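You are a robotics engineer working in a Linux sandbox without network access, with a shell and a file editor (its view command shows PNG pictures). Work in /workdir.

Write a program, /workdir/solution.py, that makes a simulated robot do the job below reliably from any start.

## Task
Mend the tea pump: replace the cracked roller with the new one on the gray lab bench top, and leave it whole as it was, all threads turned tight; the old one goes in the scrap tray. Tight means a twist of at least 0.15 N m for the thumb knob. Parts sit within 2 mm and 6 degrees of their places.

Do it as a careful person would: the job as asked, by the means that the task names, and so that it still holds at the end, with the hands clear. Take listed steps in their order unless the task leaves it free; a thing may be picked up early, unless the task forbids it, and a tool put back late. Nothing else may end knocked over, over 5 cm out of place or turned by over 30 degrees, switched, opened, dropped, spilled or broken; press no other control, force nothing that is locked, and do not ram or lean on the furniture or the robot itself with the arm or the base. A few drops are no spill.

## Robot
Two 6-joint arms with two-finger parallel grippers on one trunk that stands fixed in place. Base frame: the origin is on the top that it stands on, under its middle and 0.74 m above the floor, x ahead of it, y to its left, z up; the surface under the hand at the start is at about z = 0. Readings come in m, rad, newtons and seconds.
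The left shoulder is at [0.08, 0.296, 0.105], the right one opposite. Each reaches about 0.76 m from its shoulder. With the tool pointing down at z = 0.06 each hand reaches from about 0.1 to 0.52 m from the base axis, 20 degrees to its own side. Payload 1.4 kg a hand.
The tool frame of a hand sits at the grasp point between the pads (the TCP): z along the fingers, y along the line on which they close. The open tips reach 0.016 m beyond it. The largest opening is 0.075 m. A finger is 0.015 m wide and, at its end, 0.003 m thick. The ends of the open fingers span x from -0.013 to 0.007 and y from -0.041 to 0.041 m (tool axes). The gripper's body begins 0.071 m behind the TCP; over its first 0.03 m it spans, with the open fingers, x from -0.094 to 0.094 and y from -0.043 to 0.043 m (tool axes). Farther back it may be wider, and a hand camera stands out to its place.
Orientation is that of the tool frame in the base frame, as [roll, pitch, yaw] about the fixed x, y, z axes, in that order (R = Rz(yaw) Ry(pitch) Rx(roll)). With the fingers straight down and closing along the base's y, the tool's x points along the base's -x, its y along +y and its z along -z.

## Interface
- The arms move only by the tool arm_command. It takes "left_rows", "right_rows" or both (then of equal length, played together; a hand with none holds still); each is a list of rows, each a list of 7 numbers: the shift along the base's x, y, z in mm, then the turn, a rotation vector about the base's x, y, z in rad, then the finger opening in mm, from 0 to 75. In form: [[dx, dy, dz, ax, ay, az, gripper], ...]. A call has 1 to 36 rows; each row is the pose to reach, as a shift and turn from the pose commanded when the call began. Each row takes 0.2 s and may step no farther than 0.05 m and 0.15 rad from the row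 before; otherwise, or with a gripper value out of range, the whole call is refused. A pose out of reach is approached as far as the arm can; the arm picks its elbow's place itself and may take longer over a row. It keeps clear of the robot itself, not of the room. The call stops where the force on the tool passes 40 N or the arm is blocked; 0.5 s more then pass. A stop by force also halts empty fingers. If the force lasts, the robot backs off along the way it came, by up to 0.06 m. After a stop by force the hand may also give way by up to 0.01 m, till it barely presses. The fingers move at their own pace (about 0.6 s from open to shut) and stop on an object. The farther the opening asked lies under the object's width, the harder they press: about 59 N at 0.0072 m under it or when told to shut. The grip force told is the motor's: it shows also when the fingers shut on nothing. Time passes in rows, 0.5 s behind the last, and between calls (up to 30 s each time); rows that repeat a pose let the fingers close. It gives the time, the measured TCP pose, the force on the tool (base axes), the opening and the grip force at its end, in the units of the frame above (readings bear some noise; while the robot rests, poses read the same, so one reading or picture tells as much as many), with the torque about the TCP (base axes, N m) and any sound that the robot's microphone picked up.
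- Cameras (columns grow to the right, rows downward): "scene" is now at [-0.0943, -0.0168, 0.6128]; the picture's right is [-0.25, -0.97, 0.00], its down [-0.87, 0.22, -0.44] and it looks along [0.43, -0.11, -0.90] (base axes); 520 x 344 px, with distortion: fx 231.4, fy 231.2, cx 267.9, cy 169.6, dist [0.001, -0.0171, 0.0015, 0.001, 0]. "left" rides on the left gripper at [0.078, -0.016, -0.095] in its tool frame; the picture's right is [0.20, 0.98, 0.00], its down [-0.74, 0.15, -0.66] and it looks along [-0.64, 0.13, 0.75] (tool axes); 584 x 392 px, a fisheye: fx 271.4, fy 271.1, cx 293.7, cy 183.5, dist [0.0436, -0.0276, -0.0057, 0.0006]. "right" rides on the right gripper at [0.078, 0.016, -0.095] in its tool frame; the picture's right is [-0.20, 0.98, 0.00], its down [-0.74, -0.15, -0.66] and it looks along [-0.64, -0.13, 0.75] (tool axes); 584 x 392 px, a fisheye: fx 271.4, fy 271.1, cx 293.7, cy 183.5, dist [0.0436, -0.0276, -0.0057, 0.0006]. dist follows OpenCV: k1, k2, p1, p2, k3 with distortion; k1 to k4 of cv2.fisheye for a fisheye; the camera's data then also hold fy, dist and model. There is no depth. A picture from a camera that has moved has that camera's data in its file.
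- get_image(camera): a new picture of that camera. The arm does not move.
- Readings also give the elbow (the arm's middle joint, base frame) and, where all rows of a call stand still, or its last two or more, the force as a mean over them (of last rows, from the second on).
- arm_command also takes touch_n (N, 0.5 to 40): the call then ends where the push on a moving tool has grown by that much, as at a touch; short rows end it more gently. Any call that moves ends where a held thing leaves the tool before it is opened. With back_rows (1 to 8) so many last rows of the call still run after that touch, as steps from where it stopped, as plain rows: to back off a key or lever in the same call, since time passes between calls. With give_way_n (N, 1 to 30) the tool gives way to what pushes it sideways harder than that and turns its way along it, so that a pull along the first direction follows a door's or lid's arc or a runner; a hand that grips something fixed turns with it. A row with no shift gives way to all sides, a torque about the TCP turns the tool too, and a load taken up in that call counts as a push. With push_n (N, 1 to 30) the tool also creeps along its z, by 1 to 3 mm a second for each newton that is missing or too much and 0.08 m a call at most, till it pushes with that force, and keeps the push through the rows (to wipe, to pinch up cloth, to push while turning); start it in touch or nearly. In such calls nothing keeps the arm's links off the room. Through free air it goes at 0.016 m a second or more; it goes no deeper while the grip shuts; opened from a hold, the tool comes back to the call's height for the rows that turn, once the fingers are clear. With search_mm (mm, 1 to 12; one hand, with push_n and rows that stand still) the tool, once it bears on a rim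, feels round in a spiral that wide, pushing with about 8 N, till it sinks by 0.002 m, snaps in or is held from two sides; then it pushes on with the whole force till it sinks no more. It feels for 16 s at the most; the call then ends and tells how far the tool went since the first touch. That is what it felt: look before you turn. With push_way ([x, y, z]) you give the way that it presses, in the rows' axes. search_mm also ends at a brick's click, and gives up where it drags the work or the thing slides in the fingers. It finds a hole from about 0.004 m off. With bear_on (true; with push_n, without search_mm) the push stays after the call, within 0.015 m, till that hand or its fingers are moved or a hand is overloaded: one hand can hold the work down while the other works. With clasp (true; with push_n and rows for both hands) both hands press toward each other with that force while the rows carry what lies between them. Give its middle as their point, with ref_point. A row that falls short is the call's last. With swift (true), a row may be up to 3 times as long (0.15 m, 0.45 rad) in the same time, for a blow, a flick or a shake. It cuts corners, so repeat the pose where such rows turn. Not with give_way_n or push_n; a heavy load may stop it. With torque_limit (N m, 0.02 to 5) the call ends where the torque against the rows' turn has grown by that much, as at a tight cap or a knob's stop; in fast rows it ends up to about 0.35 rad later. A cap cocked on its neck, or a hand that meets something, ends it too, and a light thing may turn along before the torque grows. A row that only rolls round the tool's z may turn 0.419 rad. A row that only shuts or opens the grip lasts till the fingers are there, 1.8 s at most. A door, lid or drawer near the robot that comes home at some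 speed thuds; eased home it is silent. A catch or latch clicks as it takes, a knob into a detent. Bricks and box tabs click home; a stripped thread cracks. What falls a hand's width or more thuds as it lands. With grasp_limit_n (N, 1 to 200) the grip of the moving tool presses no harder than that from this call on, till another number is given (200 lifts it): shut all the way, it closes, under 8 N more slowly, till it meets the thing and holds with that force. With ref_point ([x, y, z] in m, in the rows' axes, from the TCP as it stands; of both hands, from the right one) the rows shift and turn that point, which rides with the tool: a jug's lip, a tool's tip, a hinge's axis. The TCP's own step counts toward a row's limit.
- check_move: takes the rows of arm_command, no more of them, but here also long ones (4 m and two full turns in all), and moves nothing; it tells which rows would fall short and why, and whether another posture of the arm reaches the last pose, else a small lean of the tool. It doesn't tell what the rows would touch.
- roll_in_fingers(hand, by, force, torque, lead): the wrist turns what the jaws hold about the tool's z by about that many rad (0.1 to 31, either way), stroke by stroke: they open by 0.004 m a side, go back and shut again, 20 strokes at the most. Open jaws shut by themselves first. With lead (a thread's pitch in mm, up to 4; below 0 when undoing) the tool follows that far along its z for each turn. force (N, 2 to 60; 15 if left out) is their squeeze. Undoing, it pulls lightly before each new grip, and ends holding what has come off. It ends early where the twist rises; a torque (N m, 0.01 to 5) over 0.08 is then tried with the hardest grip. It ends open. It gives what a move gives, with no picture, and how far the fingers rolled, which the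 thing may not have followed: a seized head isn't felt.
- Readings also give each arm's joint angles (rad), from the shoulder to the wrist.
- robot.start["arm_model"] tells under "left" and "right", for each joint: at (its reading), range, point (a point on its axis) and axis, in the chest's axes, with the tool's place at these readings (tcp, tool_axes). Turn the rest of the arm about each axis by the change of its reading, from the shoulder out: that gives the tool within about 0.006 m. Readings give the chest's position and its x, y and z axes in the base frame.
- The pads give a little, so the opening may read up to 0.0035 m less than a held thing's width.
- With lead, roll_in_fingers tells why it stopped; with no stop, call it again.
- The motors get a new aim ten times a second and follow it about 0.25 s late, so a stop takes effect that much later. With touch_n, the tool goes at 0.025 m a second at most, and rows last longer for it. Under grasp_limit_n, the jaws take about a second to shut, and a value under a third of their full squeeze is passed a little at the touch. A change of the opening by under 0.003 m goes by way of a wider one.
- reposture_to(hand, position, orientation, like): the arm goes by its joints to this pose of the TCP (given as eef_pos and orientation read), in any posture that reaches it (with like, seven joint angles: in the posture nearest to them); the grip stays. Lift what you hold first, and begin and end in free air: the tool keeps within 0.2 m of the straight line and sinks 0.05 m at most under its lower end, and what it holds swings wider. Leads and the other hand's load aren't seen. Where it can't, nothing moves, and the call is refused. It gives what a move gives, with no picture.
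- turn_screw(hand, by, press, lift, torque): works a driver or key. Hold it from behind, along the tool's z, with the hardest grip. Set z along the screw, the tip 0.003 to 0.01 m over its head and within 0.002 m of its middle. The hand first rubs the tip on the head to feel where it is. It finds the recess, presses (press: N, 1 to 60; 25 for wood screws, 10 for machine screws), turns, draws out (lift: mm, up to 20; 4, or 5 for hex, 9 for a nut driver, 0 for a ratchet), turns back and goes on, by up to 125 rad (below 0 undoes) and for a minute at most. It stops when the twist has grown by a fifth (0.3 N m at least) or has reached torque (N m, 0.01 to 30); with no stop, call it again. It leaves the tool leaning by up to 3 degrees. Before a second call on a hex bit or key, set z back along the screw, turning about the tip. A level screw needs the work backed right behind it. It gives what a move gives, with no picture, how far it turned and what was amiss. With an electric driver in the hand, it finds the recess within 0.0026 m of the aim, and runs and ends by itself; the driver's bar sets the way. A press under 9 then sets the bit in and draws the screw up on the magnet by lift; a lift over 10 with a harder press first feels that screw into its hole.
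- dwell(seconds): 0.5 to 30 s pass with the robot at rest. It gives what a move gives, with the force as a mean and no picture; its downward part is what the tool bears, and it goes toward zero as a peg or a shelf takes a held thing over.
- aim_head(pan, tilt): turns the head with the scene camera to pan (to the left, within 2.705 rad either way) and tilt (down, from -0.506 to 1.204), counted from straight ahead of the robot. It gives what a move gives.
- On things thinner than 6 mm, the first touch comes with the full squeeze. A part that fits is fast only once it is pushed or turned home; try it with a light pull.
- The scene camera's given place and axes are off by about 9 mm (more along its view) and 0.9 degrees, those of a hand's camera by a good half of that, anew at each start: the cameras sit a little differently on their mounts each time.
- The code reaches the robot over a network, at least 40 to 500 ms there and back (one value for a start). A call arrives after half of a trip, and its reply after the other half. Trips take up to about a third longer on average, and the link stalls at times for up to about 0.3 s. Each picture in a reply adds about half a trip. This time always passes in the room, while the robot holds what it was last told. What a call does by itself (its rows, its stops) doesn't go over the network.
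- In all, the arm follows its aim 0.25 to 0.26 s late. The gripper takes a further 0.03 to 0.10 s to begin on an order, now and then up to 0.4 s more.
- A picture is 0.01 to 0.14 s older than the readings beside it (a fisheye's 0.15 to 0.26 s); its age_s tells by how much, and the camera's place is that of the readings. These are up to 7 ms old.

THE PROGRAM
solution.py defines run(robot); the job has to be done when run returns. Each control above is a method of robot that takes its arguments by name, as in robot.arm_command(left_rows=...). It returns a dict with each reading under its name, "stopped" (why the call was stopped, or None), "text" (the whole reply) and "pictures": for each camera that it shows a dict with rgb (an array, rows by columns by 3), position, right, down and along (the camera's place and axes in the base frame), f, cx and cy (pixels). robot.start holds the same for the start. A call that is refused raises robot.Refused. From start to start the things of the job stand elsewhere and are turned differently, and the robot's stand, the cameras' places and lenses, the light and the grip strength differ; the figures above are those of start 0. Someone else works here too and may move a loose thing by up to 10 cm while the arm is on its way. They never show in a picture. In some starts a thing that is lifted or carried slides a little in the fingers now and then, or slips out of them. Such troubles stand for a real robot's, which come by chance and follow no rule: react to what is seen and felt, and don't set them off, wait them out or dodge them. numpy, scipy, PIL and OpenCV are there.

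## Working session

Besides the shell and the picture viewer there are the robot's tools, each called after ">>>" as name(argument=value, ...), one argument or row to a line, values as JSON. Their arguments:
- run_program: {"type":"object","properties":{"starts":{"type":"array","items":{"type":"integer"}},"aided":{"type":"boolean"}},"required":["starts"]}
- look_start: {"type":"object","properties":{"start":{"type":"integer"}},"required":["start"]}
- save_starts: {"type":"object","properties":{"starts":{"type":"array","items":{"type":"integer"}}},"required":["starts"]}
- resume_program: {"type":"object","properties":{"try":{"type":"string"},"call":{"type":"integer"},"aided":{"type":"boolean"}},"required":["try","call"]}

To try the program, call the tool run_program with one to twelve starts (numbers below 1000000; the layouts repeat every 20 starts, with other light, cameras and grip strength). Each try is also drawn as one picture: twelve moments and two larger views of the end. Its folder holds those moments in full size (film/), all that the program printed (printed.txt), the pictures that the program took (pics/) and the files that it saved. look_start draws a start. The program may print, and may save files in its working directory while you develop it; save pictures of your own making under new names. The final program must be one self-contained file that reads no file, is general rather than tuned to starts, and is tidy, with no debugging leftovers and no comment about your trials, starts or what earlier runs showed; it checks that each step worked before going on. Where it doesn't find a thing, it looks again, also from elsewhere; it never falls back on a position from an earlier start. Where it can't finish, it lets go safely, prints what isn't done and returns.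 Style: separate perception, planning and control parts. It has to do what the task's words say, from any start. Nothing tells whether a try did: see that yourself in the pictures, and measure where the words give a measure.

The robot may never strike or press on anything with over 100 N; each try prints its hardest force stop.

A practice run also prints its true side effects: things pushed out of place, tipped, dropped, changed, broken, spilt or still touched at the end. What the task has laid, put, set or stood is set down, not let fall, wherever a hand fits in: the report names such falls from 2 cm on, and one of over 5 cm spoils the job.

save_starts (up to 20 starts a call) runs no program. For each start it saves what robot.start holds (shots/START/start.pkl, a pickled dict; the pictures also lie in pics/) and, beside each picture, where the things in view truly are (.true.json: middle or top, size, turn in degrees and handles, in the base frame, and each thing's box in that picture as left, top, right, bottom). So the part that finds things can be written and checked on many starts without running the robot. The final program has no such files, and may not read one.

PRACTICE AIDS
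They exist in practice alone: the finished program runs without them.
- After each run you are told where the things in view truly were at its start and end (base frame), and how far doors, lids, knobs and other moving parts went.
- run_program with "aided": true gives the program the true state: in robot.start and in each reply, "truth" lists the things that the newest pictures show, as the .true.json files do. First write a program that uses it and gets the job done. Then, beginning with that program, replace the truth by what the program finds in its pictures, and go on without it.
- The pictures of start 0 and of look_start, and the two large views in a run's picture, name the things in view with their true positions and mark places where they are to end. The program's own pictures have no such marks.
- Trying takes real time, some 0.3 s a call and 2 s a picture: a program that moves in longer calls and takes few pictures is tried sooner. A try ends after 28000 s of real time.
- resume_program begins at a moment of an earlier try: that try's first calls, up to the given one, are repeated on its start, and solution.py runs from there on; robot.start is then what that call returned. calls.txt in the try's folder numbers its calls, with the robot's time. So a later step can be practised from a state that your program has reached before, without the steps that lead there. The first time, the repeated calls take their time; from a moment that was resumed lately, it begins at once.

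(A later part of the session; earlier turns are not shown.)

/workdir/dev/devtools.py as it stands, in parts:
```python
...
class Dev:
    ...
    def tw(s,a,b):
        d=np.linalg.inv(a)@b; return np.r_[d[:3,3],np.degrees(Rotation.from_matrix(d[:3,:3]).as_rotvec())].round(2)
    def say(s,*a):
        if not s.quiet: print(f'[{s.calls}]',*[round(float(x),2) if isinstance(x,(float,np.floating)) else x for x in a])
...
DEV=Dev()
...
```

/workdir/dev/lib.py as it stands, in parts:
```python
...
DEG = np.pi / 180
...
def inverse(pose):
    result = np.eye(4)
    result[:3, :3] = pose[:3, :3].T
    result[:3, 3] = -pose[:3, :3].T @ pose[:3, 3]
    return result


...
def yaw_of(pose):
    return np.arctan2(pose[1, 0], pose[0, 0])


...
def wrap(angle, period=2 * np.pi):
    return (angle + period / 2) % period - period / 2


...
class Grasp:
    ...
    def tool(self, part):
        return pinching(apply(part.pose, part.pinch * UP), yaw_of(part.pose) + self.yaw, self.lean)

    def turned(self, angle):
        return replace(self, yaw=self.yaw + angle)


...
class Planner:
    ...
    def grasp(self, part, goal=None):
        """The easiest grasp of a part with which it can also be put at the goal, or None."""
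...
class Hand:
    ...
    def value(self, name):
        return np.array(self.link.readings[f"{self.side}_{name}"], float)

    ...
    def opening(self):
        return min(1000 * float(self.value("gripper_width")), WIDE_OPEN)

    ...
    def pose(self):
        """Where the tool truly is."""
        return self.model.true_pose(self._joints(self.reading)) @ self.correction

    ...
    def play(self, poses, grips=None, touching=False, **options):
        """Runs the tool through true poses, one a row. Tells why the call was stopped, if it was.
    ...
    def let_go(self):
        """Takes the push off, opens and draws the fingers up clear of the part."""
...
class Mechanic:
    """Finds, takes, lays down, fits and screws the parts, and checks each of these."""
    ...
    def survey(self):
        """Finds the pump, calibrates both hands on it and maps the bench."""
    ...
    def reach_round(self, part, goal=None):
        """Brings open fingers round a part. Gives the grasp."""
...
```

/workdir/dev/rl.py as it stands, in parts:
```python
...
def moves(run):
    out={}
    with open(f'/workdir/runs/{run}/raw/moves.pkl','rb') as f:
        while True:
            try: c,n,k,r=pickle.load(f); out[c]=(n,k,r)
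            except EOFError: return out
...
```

```bash
cd /workdir/runs; awk '/^\[257\]/,/^\[297\]/' 010_start3/printed.txt | cut -c1-170; cd ../dev; cat > t1.py <<'E'
from rl import *
M=moves('010_start3')
for c in range(272,300):
    if c in M:
        n,k,r=M[c]; print(c,r['right_joint angles'],np.array(k['right_rows'][-1]).round(3)[:6]*[1,1,1,57,57,57], r['right_wrist_torque'])
E
python3 t1.py
```

```text
[257] look right 152 159 innov [-0.75  0.33  0.17  0.05 -0.12 -0.08] at [-19.62  -1.04 132.46]
[257] confirm new roller 32 37 [-19.02  -0.08  64.67   0.22  -0.38  59.99] TRUE [-19.   0.  77.] 122.0 0
[257] cpu 3.75
[257] ===== fit1 705.6
[257] plan rotor disc ('right', 300, 0) 0.59
[259] look right 96 103 innov [-0.11  0.17  0.03 -0.02  0.05 -0.05] at [-144.13  127.98   82.97]
[259] confirm rotor disc 1 147 [-145.98  126.51   -0.12   -0.     -0.    150.07] TRUE [-141.   44.    4.] 60.0 0
[259] confirm rotor disc 40 52 [-141.87   44.1    -0.26    0.      0.     -0.36] TRUE [-141.   44.    4.] 60.0 0
[259] plan rotor disc ('right', 300, 0) 0.6
[261] look right 160 222 innov [-0.47 -0.07  0.2   0.05 -0.04 -0.16] at [-143.75   47.95   75.73]
[261] confirm rotor disc 108 147 [-140.83   44.05   -1.47    0.02    0.06  132.02] TRUE [-141.   44.    4.] 60.0 0
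[263] look right 85 168 innov [ 0.25 -0.18  0.2  -0.06 -0.02  0.08] at [-139.16   41.46   28.85]
[263] confirm rotor disc 110 147 [-142.31   44.21   -0.57    0.01    0.06  132.47] TRUE [-141.   44.    4.] 60.0 0
[265] settled [-0.06  0.26 -0.41]
[267] look right 58 118 innov [ 0.03  0.26  0.1  -0.03  0.01  0.03] at [-143.     44.95   16.31]
[267] confirm rotor disc 112 147 [-142.21   44.08   -0.58    0.      0.04  132.31] TRUE [-141.   44.    4.] 60.0 0
[268] settled [ 0.28  0.67 -0.11]
[269] took rotor disc 52.5 [ 0.56 -0.   -0.11]
[271] look right 120 201 innov [-0.49 -0.23  0.34 -0.08 -0.08 -0.12] at [-142.91   42.99   45.42]
[271]    hold 93 121 [-0.13  0.16  0.12  0.29  0.14  0.07] [-143.15   42.05   28.86   -0.26    1.27  132.14] TRUE [-143.   42.   33.] 60.0 1
[271] release [ 0.  0. 89.  0.  0.  0.] 0.59
[273] look right 192 214 innov [ 0.48 -0.12  0.28 -0.08 -0.05 -0.11] at [  0.4    1.92 145.66]
[273]    wider 0.69 0.89 [-0.35  0.63  0.8   0.89  0.64 16.95]
[273]    hold 82 92 [ 0.  0.  0. -0. -0. -0.] [ -0.23   2.74 129.75  -0.17   0.73  17.42] TRUE [ -1.   3. 134.] -71.0 1
[275] look right 150 171 innov [ 0.01 -0.27  0.29 -0.07 -0.04 -0.04] at [  0.31  -2.07 134.76]
[275]    hold 100 110 [-0.   -0.01  0.    0.03  0.06  0.61] [ -0.03  -0.9  118.87   0.77   0.56   3.32] TRUE [  0.  -1. 123.] -86.0 0
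[279] settled [0.17 0.68 0.8 ]
[280] thread [-0.77  0.86 -3.28  1.03  1.14  3.52] [ -0.77   0.86 113.22] [0.6 0.7 0.1]
[282] look right 121 141 innov [ 0.05 -0.05  0.14 -0.04 -0.04 -0.01] at [  1.06  -1.19 114.25]
[282]    hold 99 109 [ 0.06 -0.08 -0.06 -0.14 -0.01  0.78] [ 0.64 -0.01 98.31  0.88  1.    3.61] TRUE [  0.   0. 102.] -86.0 1
[286] settled [-0.29 -0.31  1.49]
[287] thread [-0.34  0.15 -1.08  1.34  1.02  3.26] [-0.34  0.15 96.42] [0.3 0.  2.7]
[288] look right 124 143 innov [ 0.01 -0.16 -0.05 -0.12 -0.06 -0.06] at [  0.41  -1.6  112.75]
[288]    hold 95 109 [ 0.01  0.01  0.07 -0.12 -0.02  0.69] [-0.02 -0.2  96.95  1.4   0.86  3.18] TRUE [  0.   0. 101.] -86.0 1
[289] spiral [-0.43  0.37 -1.07  1.39  1.25  2.93] [-0.43  0.37 96.43] [0.8 0.  2.8]
[292] look right 123 142 innov [-0.71  0.34 -0.01 -0.09 -0.07  0.07] at [  1.02  -1.25 117.51]
[292]    hold 96 109 [ 0.06 -0.03  0.02 -0.06 -0.01  0.59] [  0.59   0.05 101.65   1.19   1.1    2.86] TRUE [  0.   0. 106.] -87.0 1
[296] settled [-0.03  0.05 -0.22]
[297] thread [-0.05  0.19 -1.09  1.09  1.02  3.21] [-0.05  0.19 96.41] [1.4 0.9 2.6]
272 [0.77, 0.288, 0.0, 1.403, 1.449, 1.574, 1.777] [ 142.75  -45.66   96.05   -0.17    0.46 -131.44] [-0.01, 0.01, 0.01]
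274 [0.77, 0.222, 0.0, 1.536, 1.375, 1.564, 2.032] [ -0.57  -2.68 -10.23   0.97   0.46 -14.59] [0.01, -0.01, 0.0]
276 [0.77, 0.222, 0.0, 1.536, 1.375, 1.56, 2.035] [-0.2   1.09  0.16  0.29  0.51 -0.06] [-0.03, -0.03, 0.02]
277 [0.764, 0.222, 0.0, 1.532, 1.375, 1.548, 2.033] [0.52 0.54 0.1  0.17 0.34 0.17] [0.02, -0.02, 0.0]
278 [0.764, 0.222, 0.0, 1.532, 1.375, 1.548, 2.033] [ 0.42 -0.17 -0.8  -0.4  -0.17  0.34] [-0.01, 0.03, -0.01]
279 [0.766, 0.227, 0.0, 1.525, 1.381, 1.553, 2.032] [ 0.22  0.04 -0.8  -0.4  -0.17  0.34] [0.0, -0.03, -0.05]
280 [0.768, 0.229, 0.0, 1.548, 1.36, 1.553, 2.026] [-0.41 -0.39 -8.3  -0.   -0.06  0.17] [-0.01, 0.03, -0.05]
281 [0.766, 0.229, 0.0, 1.609, 1.297, 1.553, 2.025] [  0.33  -0.49 -12.7    0.06  -0.11  -0.23] [0.02, -0.02, -0.03]
283 [0.768, 0.227, 0.0, 1.611, 1.297, 1.553, 2.03] [-0.98  0.23  1.72  0.23  0.06 -0.29] [0.03, 0.06, 0.05]
284 [0.768, 0.225, 0.0, 1.611, 1.299, 1.553, 2.03] [-0.09 -0.64  1.81  0.23 -0.   -0.11] [0.07, -0.01, 0.0]
285 [0.766, 0.216, 0.0, 1.613, 1.297, 1.552, 2.03] [ 0.11 -0.24  0.92  0.17  0.06 -0.11] [-0.04, 0.02, 0.03]
286 [0.766, 0.218, 0.0, 1.611, 1.3, 1.55, 2.032] [ 0.01  0.56 -1.49 -0.17  0.29 -0.  ] [0.01, -0.01, 0.02]
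287 [0.764, 0.218, 0.0, 1.63, 1.279, 1.548, 2.03] [ 0.07  0.63 -8.98 -0.17  0.17  0.11] [-0.02, -0.02, -0.03]
289 [0.763, 0.223, 0.0, 1.627, 1.283, 1.545, 2.033] [ 0.1   0.06 -0.18  0.    0.11 -0.06] [-0.05, -0.03, -0.05]
290 [0.763, 0.225, 0.0, 1.6, 1.309, 1.545, 2.032] [ 0.11 -0.19 10.88 -0.06 -0.06 -0.  ] [0.03, 0.0, 0.02]
291 [0.766, 0.225, 0.0, 1.602, 1.306, 1.548, 2.035] [-0.14  0.03 -2.09 -0.23 -0.34  0.23] [0.03, 0.03, 0.01]
293 [0.77, 0.225, 0.0, 1.606, 1.302, 1.552, 2.03] [-0.92  0.29 -1.63 -0.11 -0.06  0.4 ] [0.04, 0.01, 0.04]
294 [0.77, 0.225, 0.0, 1.613, 1.299, 1.552, 2.03] [ 0.36 -0.72 -0.3   0.   -0.06 -0.06] [0.01, 0.05, 0.02]
295 [0.768, 0.225, 0.0, 1.611, 1.299, 1.552, 2.03] [ 0.46  0.18  1.3   0.17 -0.11 -0.06] [0.03, 0.02, -0.01]
296 [0.768, 0.225, 0.0, 1.607, 1.3, 1.552, 2.03] [ 0.36  0.38  1.1   0.17 -0.11 -0.06] [0.02, 0.03, 0.0]
297 [0.768, 0.225, 0.0, 1.621, 1.286, 1.552, 2.03] [-0.18  0.25 -7.3   0.   -0.06  0.06] [-0.04, 0.02, -0.01]
299 [0.768, 0.22, 0.0, 1.628, 1.279, 1.552, 2.028] [ 0.38 -0.3   0.23  0.06  0.   -0.11] [-0.05, 0.02, -0.04]
```

```bash
cd /workdir; cat > solution.py <<'E'
import sys; sys.path.insert(0,'/workdir/dev')
from lib import *
from devtools import save_state, load_state
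import time
def run(robot):
    robot=DEV.wrap(robot); m=Mechanic(robot); w=m.workplace
    DEV.quiet=True
    m.survey()
    for knob in w.knobs[::-1]:
        DEV.quiet=True; grasp=m.reach_round(knob); hand=grasp.hand; DEV.quiet=False
        print('LEAN',grasp.lean/DEG,hand.side)
        def log(tag,goal): DEV.say(tag,m.link.readings['time_s'],hand.opening(),'lag',DEV.tw(hand.aim,hand.reading)[5],DEV.tw(goal,hand.pose())[[0,1,2,5]],hand.value('contact_force'),hand.value('wrist_torque')[2],hand.value('finger_force'))
        def arc(a,b,step): return [grasp.turned(x*DEG).tool(knob) for x in np.linspace(a,b,int(abs(b-a)*DEG/step)+2)]
        def regrip(a,b,force):
            back=arc(a,b,0.135); hand.play(back[:1]+back+back[-1:]*2,[hand.grip]+[knob.gape]*(len(back)+2),touching=True)
            hand.play(back[-1:]*3,[knob.gape,0,0],grasp_limit_n=force); log('gripped',back[-1])
        regrip(0,-60,200)
        f=arc(-60,30,0.135); hand.play(f,touching=True); log('undone',f[-1])
        regrip(30,60,200)
        f=arc(60,-60,0.07); s=hand.play(f,touching=True,torque_limit=0.12); log(f'limit {s}',f[-1])
        a=wrap(yaw_of(hand.pose())-yaw_of(grasp.tool(knob)))/DEG
        regrip(a,60,200)
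        for a in list(np.arange(59,48,-1.0))+[46,43,40,35,30,25,20]:
            p=grasp.turned(a*DEG).tool(knob); hand.play([p]*3,touching=True); log(f'a {a}',p)
        f=arc(20,-60,0.135); hand.play(f,touching=True); log('fast',f[-1])
        regrip(-60,-60,200)
        for a in list(np.arange(-59,-52,1.0)):
            p=grasp.turned(a*DEG).tool(knob); hand.play([p]*3,touching=True); log(f'undo {a}',p)
        hand.load=knob; hand.hold=inverse(hand.pose())@knob.pose; hand.let_go()
E
```

```text
(no output)
```

>>> run_program(
  starts=[4,5],
  aided=true,
)

```text
start 4: the program ran to its end; ended at 210 s after 114 calls; force stops 0; side effects: none; picture: runs/011_start4/film.png
truly, at the start (base frame, m): roller middle [0.225, 0.212, 0.012], turned -163.0 degrees; rotor disc middle [0.235, 0.075, 0.093], turned -90.0 degrees; bearing bridge middle [0.235, 0.075, 0.112], turned -90.0 degrees; thumb knob middle [0.235, 0.131, 0.123], turned -90.0 degrees; thumb knob middle [0.235, 0.019, 0.123], turned -90.0 degrees; cracked roller middle [0.216, 0.075, 0.077], turned -90.0 degrees; scrap tray top [0.266, -0.075, 0.004], turned -89.0 degrees; sample cup middle [0.385, -0.308, 0.049], turned -90.0 degrees; sample cup middle [0.385, -0.233, 0.049], turned -90.0 degrees; sample cup middle [0.385, -0.383, 0.049], turned -90.0 degrees; cup lid middle [0.28, -0.227, 0.007], turned -90.0 degrees; sample cup middle [0.385, -0.458, 0.049], turned -90.0 degrees; leaflet middle [0.579, -0.445, 0.133], turned -90.0 degrees; cup lid middle [0.193, -0.227, 0.007], turned -90.0 degrees; tasting board middle [0.235, -0.445, 0.016], turned -90.0 degrees; reusable straw middle [0.395, -0.558, 0.055], turned -90.0 degrees
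truly, at the end (base frame, m): roller middle [0.225, 0.212, 0.012], turned -163.0 degrees; roller middle [0.244, 0.059, 0.077], turned -90.0 degrees; rotor disc middle [0.235, 0.075, 0.093], turned -90.0 degrees; bearing bridge middle [0.235, 0.075, 0.112], turned -90.0 degrees; thumb knob middle [0.235, 0.131, 0.123], turned -165.0 degrees; thumb knob middle [0.235, 0.019, 0.123], turned -160.0 degrees; cracked roller middle [0.216, 0.075, 0.077], turned -90.0 degrees; scrap tray top [0.266, -0.075, 0.004], turned -89.0 degrees; sample cup middle [0.385, -0.308, 0.049], turned -90.0 degrees; cup lid middle [0.28, -0.227, 0.007], turned -90.0 degrees; cup lid middle [0.193, -0.227, 0.007], turned -90.0 degrees; sample cup middle [0.385, -0.233, 0.049], turned -90.0 degrees; sample cup middle [0.385, -0.383, 0.049], turned -90.0 degrees; tasting board middle [0.235, -0.445, 0.016], turned -90.0 degrees; sample cup middle [0.385, -0.458, 0.049], turned -90.0 degrees; scrap tray middle [0.266, -0.075, 0.013], turned -89.0 degrees
61.2 22.2 lag 0.0 [ -0.59  -0.53   0.1  -19.51] [-0.5  0.3  0.2] -0.06 51.3
[83] gripped 167.1 22.6 lag 0.09 [-0.58 -0.15 -0.06  0.09] [ 0.9 -0.5  1. ] -0.02 51.1
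[84] a 59.0 168.4 22.6 lag -0.79 [-0.24 -0.27 -0.06 -0.79] [ 0.7 -1.8  1.7] 0.0 51.4
[85] a 58.0 169.7 22.6 lag -1.39 [-0.01 -0.41 -0.05 -1.39] [ 0.7 -1.6  1.1] 0.09 50.6
[86] a 57.0 170.9 22.6 lag -1.94 [-0.02 -0.41 -0.05 -1.93] [-0.4 -2.2  0.8] 0.11 51.0
[87] a 56.0 172.2 22.6 lag -2.02 [ 0.51 -0.62 -0.03 -2.01] [ 0.5 -0.6  1. ] 0.1 50.8
[88] a 55.0 173.5 22.6 lag -2.33 [ 0.37 -0.55 -0.02 -2.33] [ 0.  -1.7  0.8] 0.13 50.6
[89] a 54.0 174.8 22.6 lag -2.13 [ 0.44 -0.54 -0.01 -2.12] [ 0.3 -0.2  0. ] 0.14 50.6
[90] a 53.0 176.0 22.6 lag -2.04 [ 0.43 -0.66  0.01 -2.03] [-0.5 -0.7  0. ] 0.12 51.2
[91] a 52.0 177.3 22.6 lag -2.01 [ 0.4  -0.67 -0.07 -2.  ] [ 0.7 -0.4  0.9] 0.13 50.9
[92] a 51.0 178.6 22.6 lag -1.8 [ 0.37 -0.68 -0.05 -1.8 ] [ 0.7 -0.1  0.3] 0.1 50.8
[93] a 50.0 179.9 22.6 lag -1.88 [ 0.54 -0.59 -0.03 -1.88] [-1.7  0.4 -0.7] 0.07 50.4
[94] a 49.0 181.2 22.6 lag -2.2 [ 0.52 -0.6  -0.12 -2.2 ] [-1.1 -0.9 -0.3] 0.12 51.1
[95] a 46 182.5 22.6 lag -2.39 [ 0.55 -0.64 -0.08 -2.39] [-0.9  0.3 -1. ] 0.14 51.0
[96] a 43 183.7 22.6 lag -2.7 [ 0.69 -0.39 -0.04 -2.7 ] [-2.9  1.6  0.1] 0.2 50.8
[97] a 40 185.0 22.6 lag -2.59 [ 0.55 -0.24 -0.1  -2.59] [-3.1  1.1 -0.9] 0.22 50.8
[98] a 35 186.2 22.6 lag -2.84 [ 0.39 -0.71 -0.12 -2.84] [-1.2 -0.3  0.8] 0.2 50.5
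[99] a 30 187.5 22.6 lag -3.03 [ 0.39 -0.71 -0.15 -3.03] [-1.5 -0.6 -0.9] 0.25 50.9
[100] a 25 188.8 22.6 lag -3.73 [ 0.15 -0.83 -0.01 -3.73] [-0.3 -0.9  1. ] 0.31 50.4
[101] a 20 190.1 22.6 lag -3.63 [ 0.33 -0.92 -0.03 -3.63] [-0.7  0.  -0.5] 0.37 50.7
[102] fast 193.2 21.7 lag -2.98 [-6.72 -0.17 -0.08 -2.96] [-1.  -5.   2.3] 0.22 50.8
[104] gripped 196.5 22.8 lag 0.18 [ 2.76 -0.98  0.71  0.17] [ 0.9 -1.6 -0.3] 0.04 50.8
[105] undo -59.0 197.8 22.8 lag 1.06 [ 2.56 -0.99  0.72  1.06] [-0.9 -0.9 -1.6] -0.06 50.9
[106] undo -58.0 199.1 22.8 lag 1.89 [ 2.84 -0.69  0.71  1.88] [ 0.7 -0.7  0.2] -0.09 51.3
[107] undo -57.0 200.3 22.8 lag 2.66 [ 2.96 -0.66  0.71  2.65] [ 0.9  1.2 -0.1] -0.23 51.1
[108] undo -56.0 201.6 22.8 lag 3.14 [ 3.   -0.51  0.72  3.13] [ 0.8 -0.3  0.4] -0.21 51.5
[109] undo -55.0 202.9 22.8 lag 3.69 [ 3.11 -0.46  0.71  3.68] [ 0.9 -0.3  0.5] -0.27 51.0
[110] undo -54.0 204.1 22.8 lag 4.06 [ 3.22 -0.52  0.72  4.05] [ 1.   0.7 -0.2] -0.36 51.4
[111] undo -53.0 205.4 22.8 lag 4.08 [ 3.13 -0.52  0.62  4.07] [ 0.5  1.5 -0.6] -0.37 50.7

start 5: the program ran to its end; ended at 205 s after 117 calls; force stops 0; side effects: none; picture: runs/011_start5/film.png
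truly, at the start (base frame, m): roller middle [0.295, 0.165, 0.012], turned 16.0 degrees; rotor disc middle [0.285, 0.025, 0.093], turned -90.0 degrees; bearing bridge middle [0.285, 0.025, 0.112], turned -90.0 degrees; thumb knob middle [0.285, 0.081, 0.123], turned -90.0 degrees; thumb knob middle [0.285, -0.031, 0.123], turned -90.0 degrees; cracked roller middle [0.266, 0.025, 0.077], turned -90.0 degrees; scrap tray top [0.303, -0.175, 0.004], turned -109.0 degrees; sample cup middle [0.435, -0.283, 0.049], turned -90.0 degrees; sample cup middle [0.435, -0.358, 0.049], turned -90.0 degrees; cup lid middle [0.33, -0.277, 0.007], turned -90.0 degrees; sample cup middle [0.435, -0.433, 0.049], turned -90.0 degrees; scrap tray middle [0.303, -0.175, 0.013], turned -109.0 degrees; cup lid middle [0.243, -0.277, 0.007], turned -90.0 degrees; sample cup middle [0.435, -0.508, 0.049], turned -90.0 degrees; tasting board middle [0.285, -0.495, 0.016], turned -90.0 degrees; leaflet middle [0.629, -0.495, 0.133], turned -90.0 degrees
truly, at the end (base frame, m): roller middle [0.295, 0.165, 0.012], turned 16.0 degrees; roller middle [0.294, 0.009, 0.077], turned -90.0 degrees; rotor disc middle [0.285, 0.025, 0.093], turned -90.0 degrees; bearing bridge middle [0.285, 0.025, 0.112], turned -90.0 degrees; thumb knob middle [0.285, 0.081, 0.123], turned -162.0 degrees; thumb knob middle [0.285, -0.031, 0.123], turned -167.0 degrees; cracked roller middle [0.266, 0.025, 0.077], turned -90.0 degrees; scrap tray top [0.303, -0.175, 0.004], turned -109.0 degrees; cup lid middle [0.243, -0.277, 0.007], turned -90.0 degrees; cup lid middle [0.33, -0.277, 0.007], turned -90.0 degrees; scrap tray middle [0.303, -0.175, 0.013], turned -109.0 degrees; sample cup middle [0.435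, -0.283, 0.049], turned -90.0 degrees; sample cup middle [0.435, -0.358, 0.049], turned -90.0 degrees; tasting board middle [0.285, -0.495, 0.016], turned -90.0 degrees; sample cup middle [0.435, -0.508, 0.049], turned -90.0 degrees; leaflet middle [0.605, -0.034, 0.133], turned -92.0 degrees
0 22.8 lag 0.0 [  1.44  -0.95   0.41 -18.4 ] [0.6 0.  0.7] -0.02 51.1
[86] gripped 164.6 22.4 lag -0.0 [ 0.34  1.19  0.62 -0.01] [ 1.7 -0.4 -0.1] 0.0 51.0
[87] a 59.0 165.7 22.4 lag -0.77 [ 0.57  1.1   0.64 -0.77] [-0.5 -0.8  0.6] 0.07 51.2
[88] a 58.0 166.9 22.4 lag -1.54 [ 0.78  0.8   0.64 -1.55] [-1.1 -0.2 -0.4] 0.12 50.9
[89] a 57.0 168.1 22.4 lag -2.03 [ 0.82  0.89  0.74 -2.03] [-1.  -0.5 -0.2] 0.15 51.0
[90] a 56.0 169.3 22.4 lag -2.11 [ 0.98  0.79  0.74 -2.11] [ 0.1 -1.   0. ] 0.14 50.9
[91] a 55.0 170.4 22.4 lag -2.2 [ 1.43  0.85  0.61 -2.2 ] [-1.   0.5 -0.5] 0.15 50.4
[92] a 54.0 171.6 22.4 lag -2.39 [ 1.66  0.64  0.62 -2.39] [-0.4  0.2  0.4] 0.13 51.3
[93] a 53.0 172.8 22.4 lag -2.14 [ 1.63  0.74  0.68 -2.14] [-2.1  1.4 -0.5] 0.18 51.0
[94] a 52.0 174.0 22.4 lag -2.33 [ 1.33  0.97  0.58 -2.33] [-1.1 -0.3  0.6] 0.15 51.4
[95] a 51.0 175.2 22.4 lag -2.13 [ 1.63  0.65  0.67 -2.13] [-2.1 -0.1 -0.6] 0.14 50.8
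[96] a 50.0 176.3 22.4 lag -2.33 [ 1.69  0.72  0.64 -2.34] [-2.3  1.   0. ] 0.16 50.9
[97] a 49.0 177.5 22.4 lag -2.13 [ 1.68  0.34  0.45 -2.13] [ 2.3 -2.4  0.5] 0.17 50.8
[98] a 46 178.7 22.4 lag -2.61 [ 1.78  0.62  0.71 -2.61] [-1.1  0.7 -0.3] 0.16 50.9
[99] a 43 179.9 22.4 lag -2.75 [ 1.73  0.55  0.68 -2.75] [-2.  -0.2 -0.2] 0.2 51.2
[100] a 40 181.0 22.4 lag -2.83 [ 2.01  0.57  0.73 -2.84] [-3.5  1.7  0.3] 0.28 51.1
[101] a 35 182.2 22.4 lag -3.02 [ 1.63  0.26  0.52 -3.03] [ 0.2 -2.1  0.1] 0.27 51.1
[102] a 30 183.4 22.4 lag -3.5 [ 1.76  0.19  0.54 -3.5 ] [-1.1 -0.7 -0.4] 0.31 50.6
[103] a 25 184.6 22.4 lag -3.75 [ 1.62 -0.05  0.53 -3.75] [-0.8 -1.1  0.3] 0.32 51.1
[104] a 20 185.8 22.4 lag -4.06 [ 1.54 -0.32  0.56 -4.06] [ 0.1 -1.4  0.4] 0.38 51.0
[105] fast 188.8 21.3 lag -3.43 [-7.28  0.17 -0.03 -3.42] [-1.1 -4.4  3.6] 0.41 51.2
[107] gripped 191.9 22.3 lag -0.21 [ 1.86 -0.58 -1.37 -0.21] [-0.4 -0.7  1. ] 0.02 51.3
[108] undo -59.0 193.1 22.3 lag 0.73 [ 2.   -0.74 -1.24  0.73] [-0.9  0.   0.1] 0.01 50.9
[109] undo -58.0 194.3 22.3 lag 1.61 [ 2.14 -0.67 -1.24  1.61] [-0.7 -0.5 -0.7] -0.11 51.0
[110] undo -57.0 195.5 22.3 lag 2.33 [ 2.27 -0.6  -1.13  2.33] [ 0.6 -1.3  0.4] -0.19 50.8
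[111] undo -56.0 196.6 22.3 lag 2.81 [ 2.13 -0.61 -1.21  2.81] [ 1.5 -0.4  0.3] -0.25 50.9
[112] undo -55.0 197.8 22.3 lag 3.12 [ 2.13 -0.72 -1.15  3.12] [-0.5  0.3  0. ] -0.32 51.0
[113] undo -54.0 199.0 22.3 lag 3.04 [ 1.97 -0.75 -1.03  3.04] [-0.8  2.1 -0.1] -0.36 51.1
[114] undo -53.0 200.2 22.3 lag 3.01 [ 1.84 -0.34 -1.17  3.01] [ 1.2 -0.7  0.1] -0.25 51.1
```

```bash
cd /workdir/runs; for d in 011*; do grep -vE " a 5| undo -5[6-9]" $d/printed.txt | head -24| cut -c1-210; done; cd ../dev; cat > t1.py <<'E'
from rl import *
import re
X=[]
for d in ('011_start4','011_start5'):
    for l in open(f'../runs/{d}/printed.txt'):
        if re.search(r'\] (a|undo) ',l): X.append((float(l.split('lag ')[1].split()[0]),float(l.split()[-2])))
X=np.array(X); p=np.polyfit(X[:,0],X[:,1],1); print(p,p[0]*57.3,np.std(np.polyval(p,X[:,0])-X[:,1]))
E
python3 t1.py
```

```text
LEAN 8.0 left
[33] gripped 63.5 22.8 lag -0.28 [ 0.25 -0.32 -0.31 -0.27] [0.5 1.1 0.3] 0.01 50.6
[34] undone 66.8 22.8 lag 0.69 [ 0.41 -0.   -0.46  0.69] [1.5 1.  0.3] -0.04 51.0
[36] gripped 70.7 22.8 lag -0.2 [ 0.55  0.68 -0.35 -0.2 ] [-0.9 -1.8  0.9] -0.01 50.9
[37]    TEXT arm_command stopped in row 27 (left hand): the torque grew by the amount asked; the commanded pose is now the measured one
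[37] limit stopped in row 27 (left hand): the torque grew by the amount asked; the commanded pose is now the measured one 80.4 22.8 lag 0.0 [  1.16  -1.25  -0.17 -19.66] [ 0.4 -0.3 -0.2] -0.06 51.0
[39] gripped 86.2 22.4 lag -0.14 [ 0.18  0.62  0.99 -0.14] [-0.2  1.3 -0.1] 0.0 50.6
[50] a 49.0 100.3 22.4 lag -1.84 [ 0.69  0.52  0.97 -1.85] [-0.9 -0.4 -0.5] 0.13 50.9
[51] a 46 101.5 22.4 lag -2.02 [ 1.03  0.31  0.84 -2.03] [ 0.6  1.1 -0.9] 0.19 50.3
[52] a 43 102.8 22.4 lag -2.15 [ 1.31 -0.22  1.14 -2.15] [-2.3  2.8  0.5] 0.16 50.5
[53] a 40 104.1 22.4 lag -2.61 [ 1.05  0.35  1.07 -2.62] [-1.2 -0.7 -0.5] 0.23 51.4
[54] a 35 105.3 22.4 lag -2.9 [ 1.18  0.16  1.08 -2.9 ] [-2.1 -2.2 -0.1] 0.28 51.1
[55] a 30 106.6 22.4 lag -3.06 [ 0.83  0.54  1.04 -3.07] [ 0.7 -1.7  0.6] 0.36 51.5
[56] a 25 107.9 22.4 lag -3.35 [ 1.29 -0.28  0.93 -3.35] [-3.1  1.8  0.3] 0.31 51.2
[57] a 20 109.1 22.4 lag -3.8 [ 1.21  0.7   0.64 -3.81] [-0.4 -1.2 -0.6] 0.47 51.2
[58] fast 112.2 22.2 lag -3.72 [ 0.7   0.56  0.79 -3.71] [ 0.3 -6.2  2.3] 0.56 51.0
[60] gripped 115.6 22.4 lag 0.11 [ 0.37 -0.25  0.2   0.11] [ 0.   1.2 -0.3] 0.11 51.3
[65] undo -55.0 122.0 22.4 lag 2.8 [ 1.3   0.17 -0.14  2.79] [0.7 0.8 0.6] -0.24 50.9
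[66] undo -54.0 123.2 22.4 lag 2.77 [ 1.27  0.13 -0.24  2.76] [-1.3  2.7  0.4] -0.28 51.2
[67] undo -53.0 124.5 22.2 lag 2.91 [ 1.25  0.09 -0.25  2.91] [ 0.4  0.5 -0.8] -0.26 51.2
LEAN 0.0 left
[77] gripped 143.8 22.2 lag -0.04 [ 0.34 -0.73  0.4  -0.04] [ 1.1  0.  -0.3] 0.05 50.3
[78] undone 147.1 22.2 lag 1.27 [ 0.63 -0.11  0.01  1.27] [ 1.4 -0.9  0.9] -0.07 50.7
[80] gripped 151.1 22.2 lag -0.25 [-0.28 -0.06 -0.08 -0.25] [ 0.1 -1.7  0.6] 0.01 51.1
LEAN 8.0 right
[32] gripped 58.5 22.4 lag 0.01 [0.78 0.18 0.75 0.01] [0.6 2.7 0.6] 0.01 50.9
[33] undone 61.7 22.4 lag 0.89 [ 2.86 -0.17 -0.    0.89] [0.5 0.6 0.9] -0.04 51.2
[35] gripped 65.5 22.3 lag -0.15 [ 0.52  0.26  0.27 -0.15] [ 1.3  1.6 -0.2] -0.04 50.8
[36]    TEXT arm_command stopped in row 27 (right hand): the torque grew by the amount asked; the commanded pose is now the measured one
[36] limit stopped in row 27 (right hand): the torque grew by the amount asked; the commanded pose is now the measured one 74.6 22.3 lag 0.0 [ -0.81  -0.33   1.35 -19.65] [-1.1  0.2  0.6] -0.03 51.4
[38] gripped 80.2 22.8 lag 0.12 [-0.21  0.32  0.2   0.12] [ 0.5  0.6 -0.3] -0.02 50.8
[49] a 49.0 93.2 22.8 lag -1.72 [ 0.51 -0.32  0.32 -1.72] [ 1.9 -0.1 -0.1] 0.11 51.1
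[50] a 46 94.3 22.8 lag -2.33 [ 0.44 -0.21  0.11 -2.34] [ 1.4  0.3 -0.6] 0.16 50.8
[51] a 43 95.5 22.8 lag -2.38 [ 0.56 -0.35  0.2  -2.39] [ 0.3 -1.   0.4] 0.19 51.1
[52] a 40 96.7 22.8 lag -2.44 [ 0.73 -0.7   0.17 -2.44] [-0.1 -1.3  0.1] 0.22 51.2
[53] a 35 97.9 22.8 lag -2.85 [ 0.7  -0.77  0.17 -2.85] [ 0.8 -1.   0.8] 0.23 51.0
[54] a 30 99.0 22.8 lag -3.09 [ 0.3  -0.91  0.36 -3.09] [0.5 0.2 0.4] 0.34 51.0
[55] a 25 100.2 22.6 lag -3.39 [ 0.1  -0.83  0.38 -3.4 ] [ 0.9  0.1 -0.9] 0.34 51.2
[56] a 20 101.4 22.6 lag -3.64 [ 0.35 -1.01  0.35 -3.64] [ 0.6 -0.4  0.1] 0.37 51.0
[57] fast 104.4 22.4 lag -4.87 [-3.1   0.59  0.89 -4.88] [ 1.1 -3.4  0.4] 0.88 51.1
[59] gripped 107.6 22.8 lag -0.28 [ 0.69  0.28  0.1  -0.28] [ 0.7  0.6 -0.2] 0.12 51.1
[64] undo -55.0 113.5 22.8 lag 3.16 [1.42 0.69 0.16 3.16] [-1.9  0.2 -0.5] -0.32 51.1
[65] undo -54.0 114.6 22.8 lag 3.21 [1.31 0.45 0.16 3.21] [ 0.   2.1 -0.8] -0.35 51.1
[66] undo -53.0 115.8 22.8 lag 3.29 [1.65 0.61 0.11 3.3 ] [0.6 0.6 0. ] -0.33 50.4
LEAN 0.0 left
[80] gripped 140.8 22.8 lag 0.01 [ 0.94 -0.69  1.51  0.01] [ 0.4 -0.3  0.1] 0.02 50.9
[81] undone 144.1 22.8 lag 0.85 [2.08 1.32 1.54 0.84] [-2.9  3.2 -0.7] 0.01 51.1
[83] gripped 147.9 22.8 lag 0.0 [0.28 1.38 0.25 0.  ] [-0.6 -1.1  0.8] 0.01 50.9
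[-0.09 -0.01] -4.920429909182325 0.04566309952612565
```

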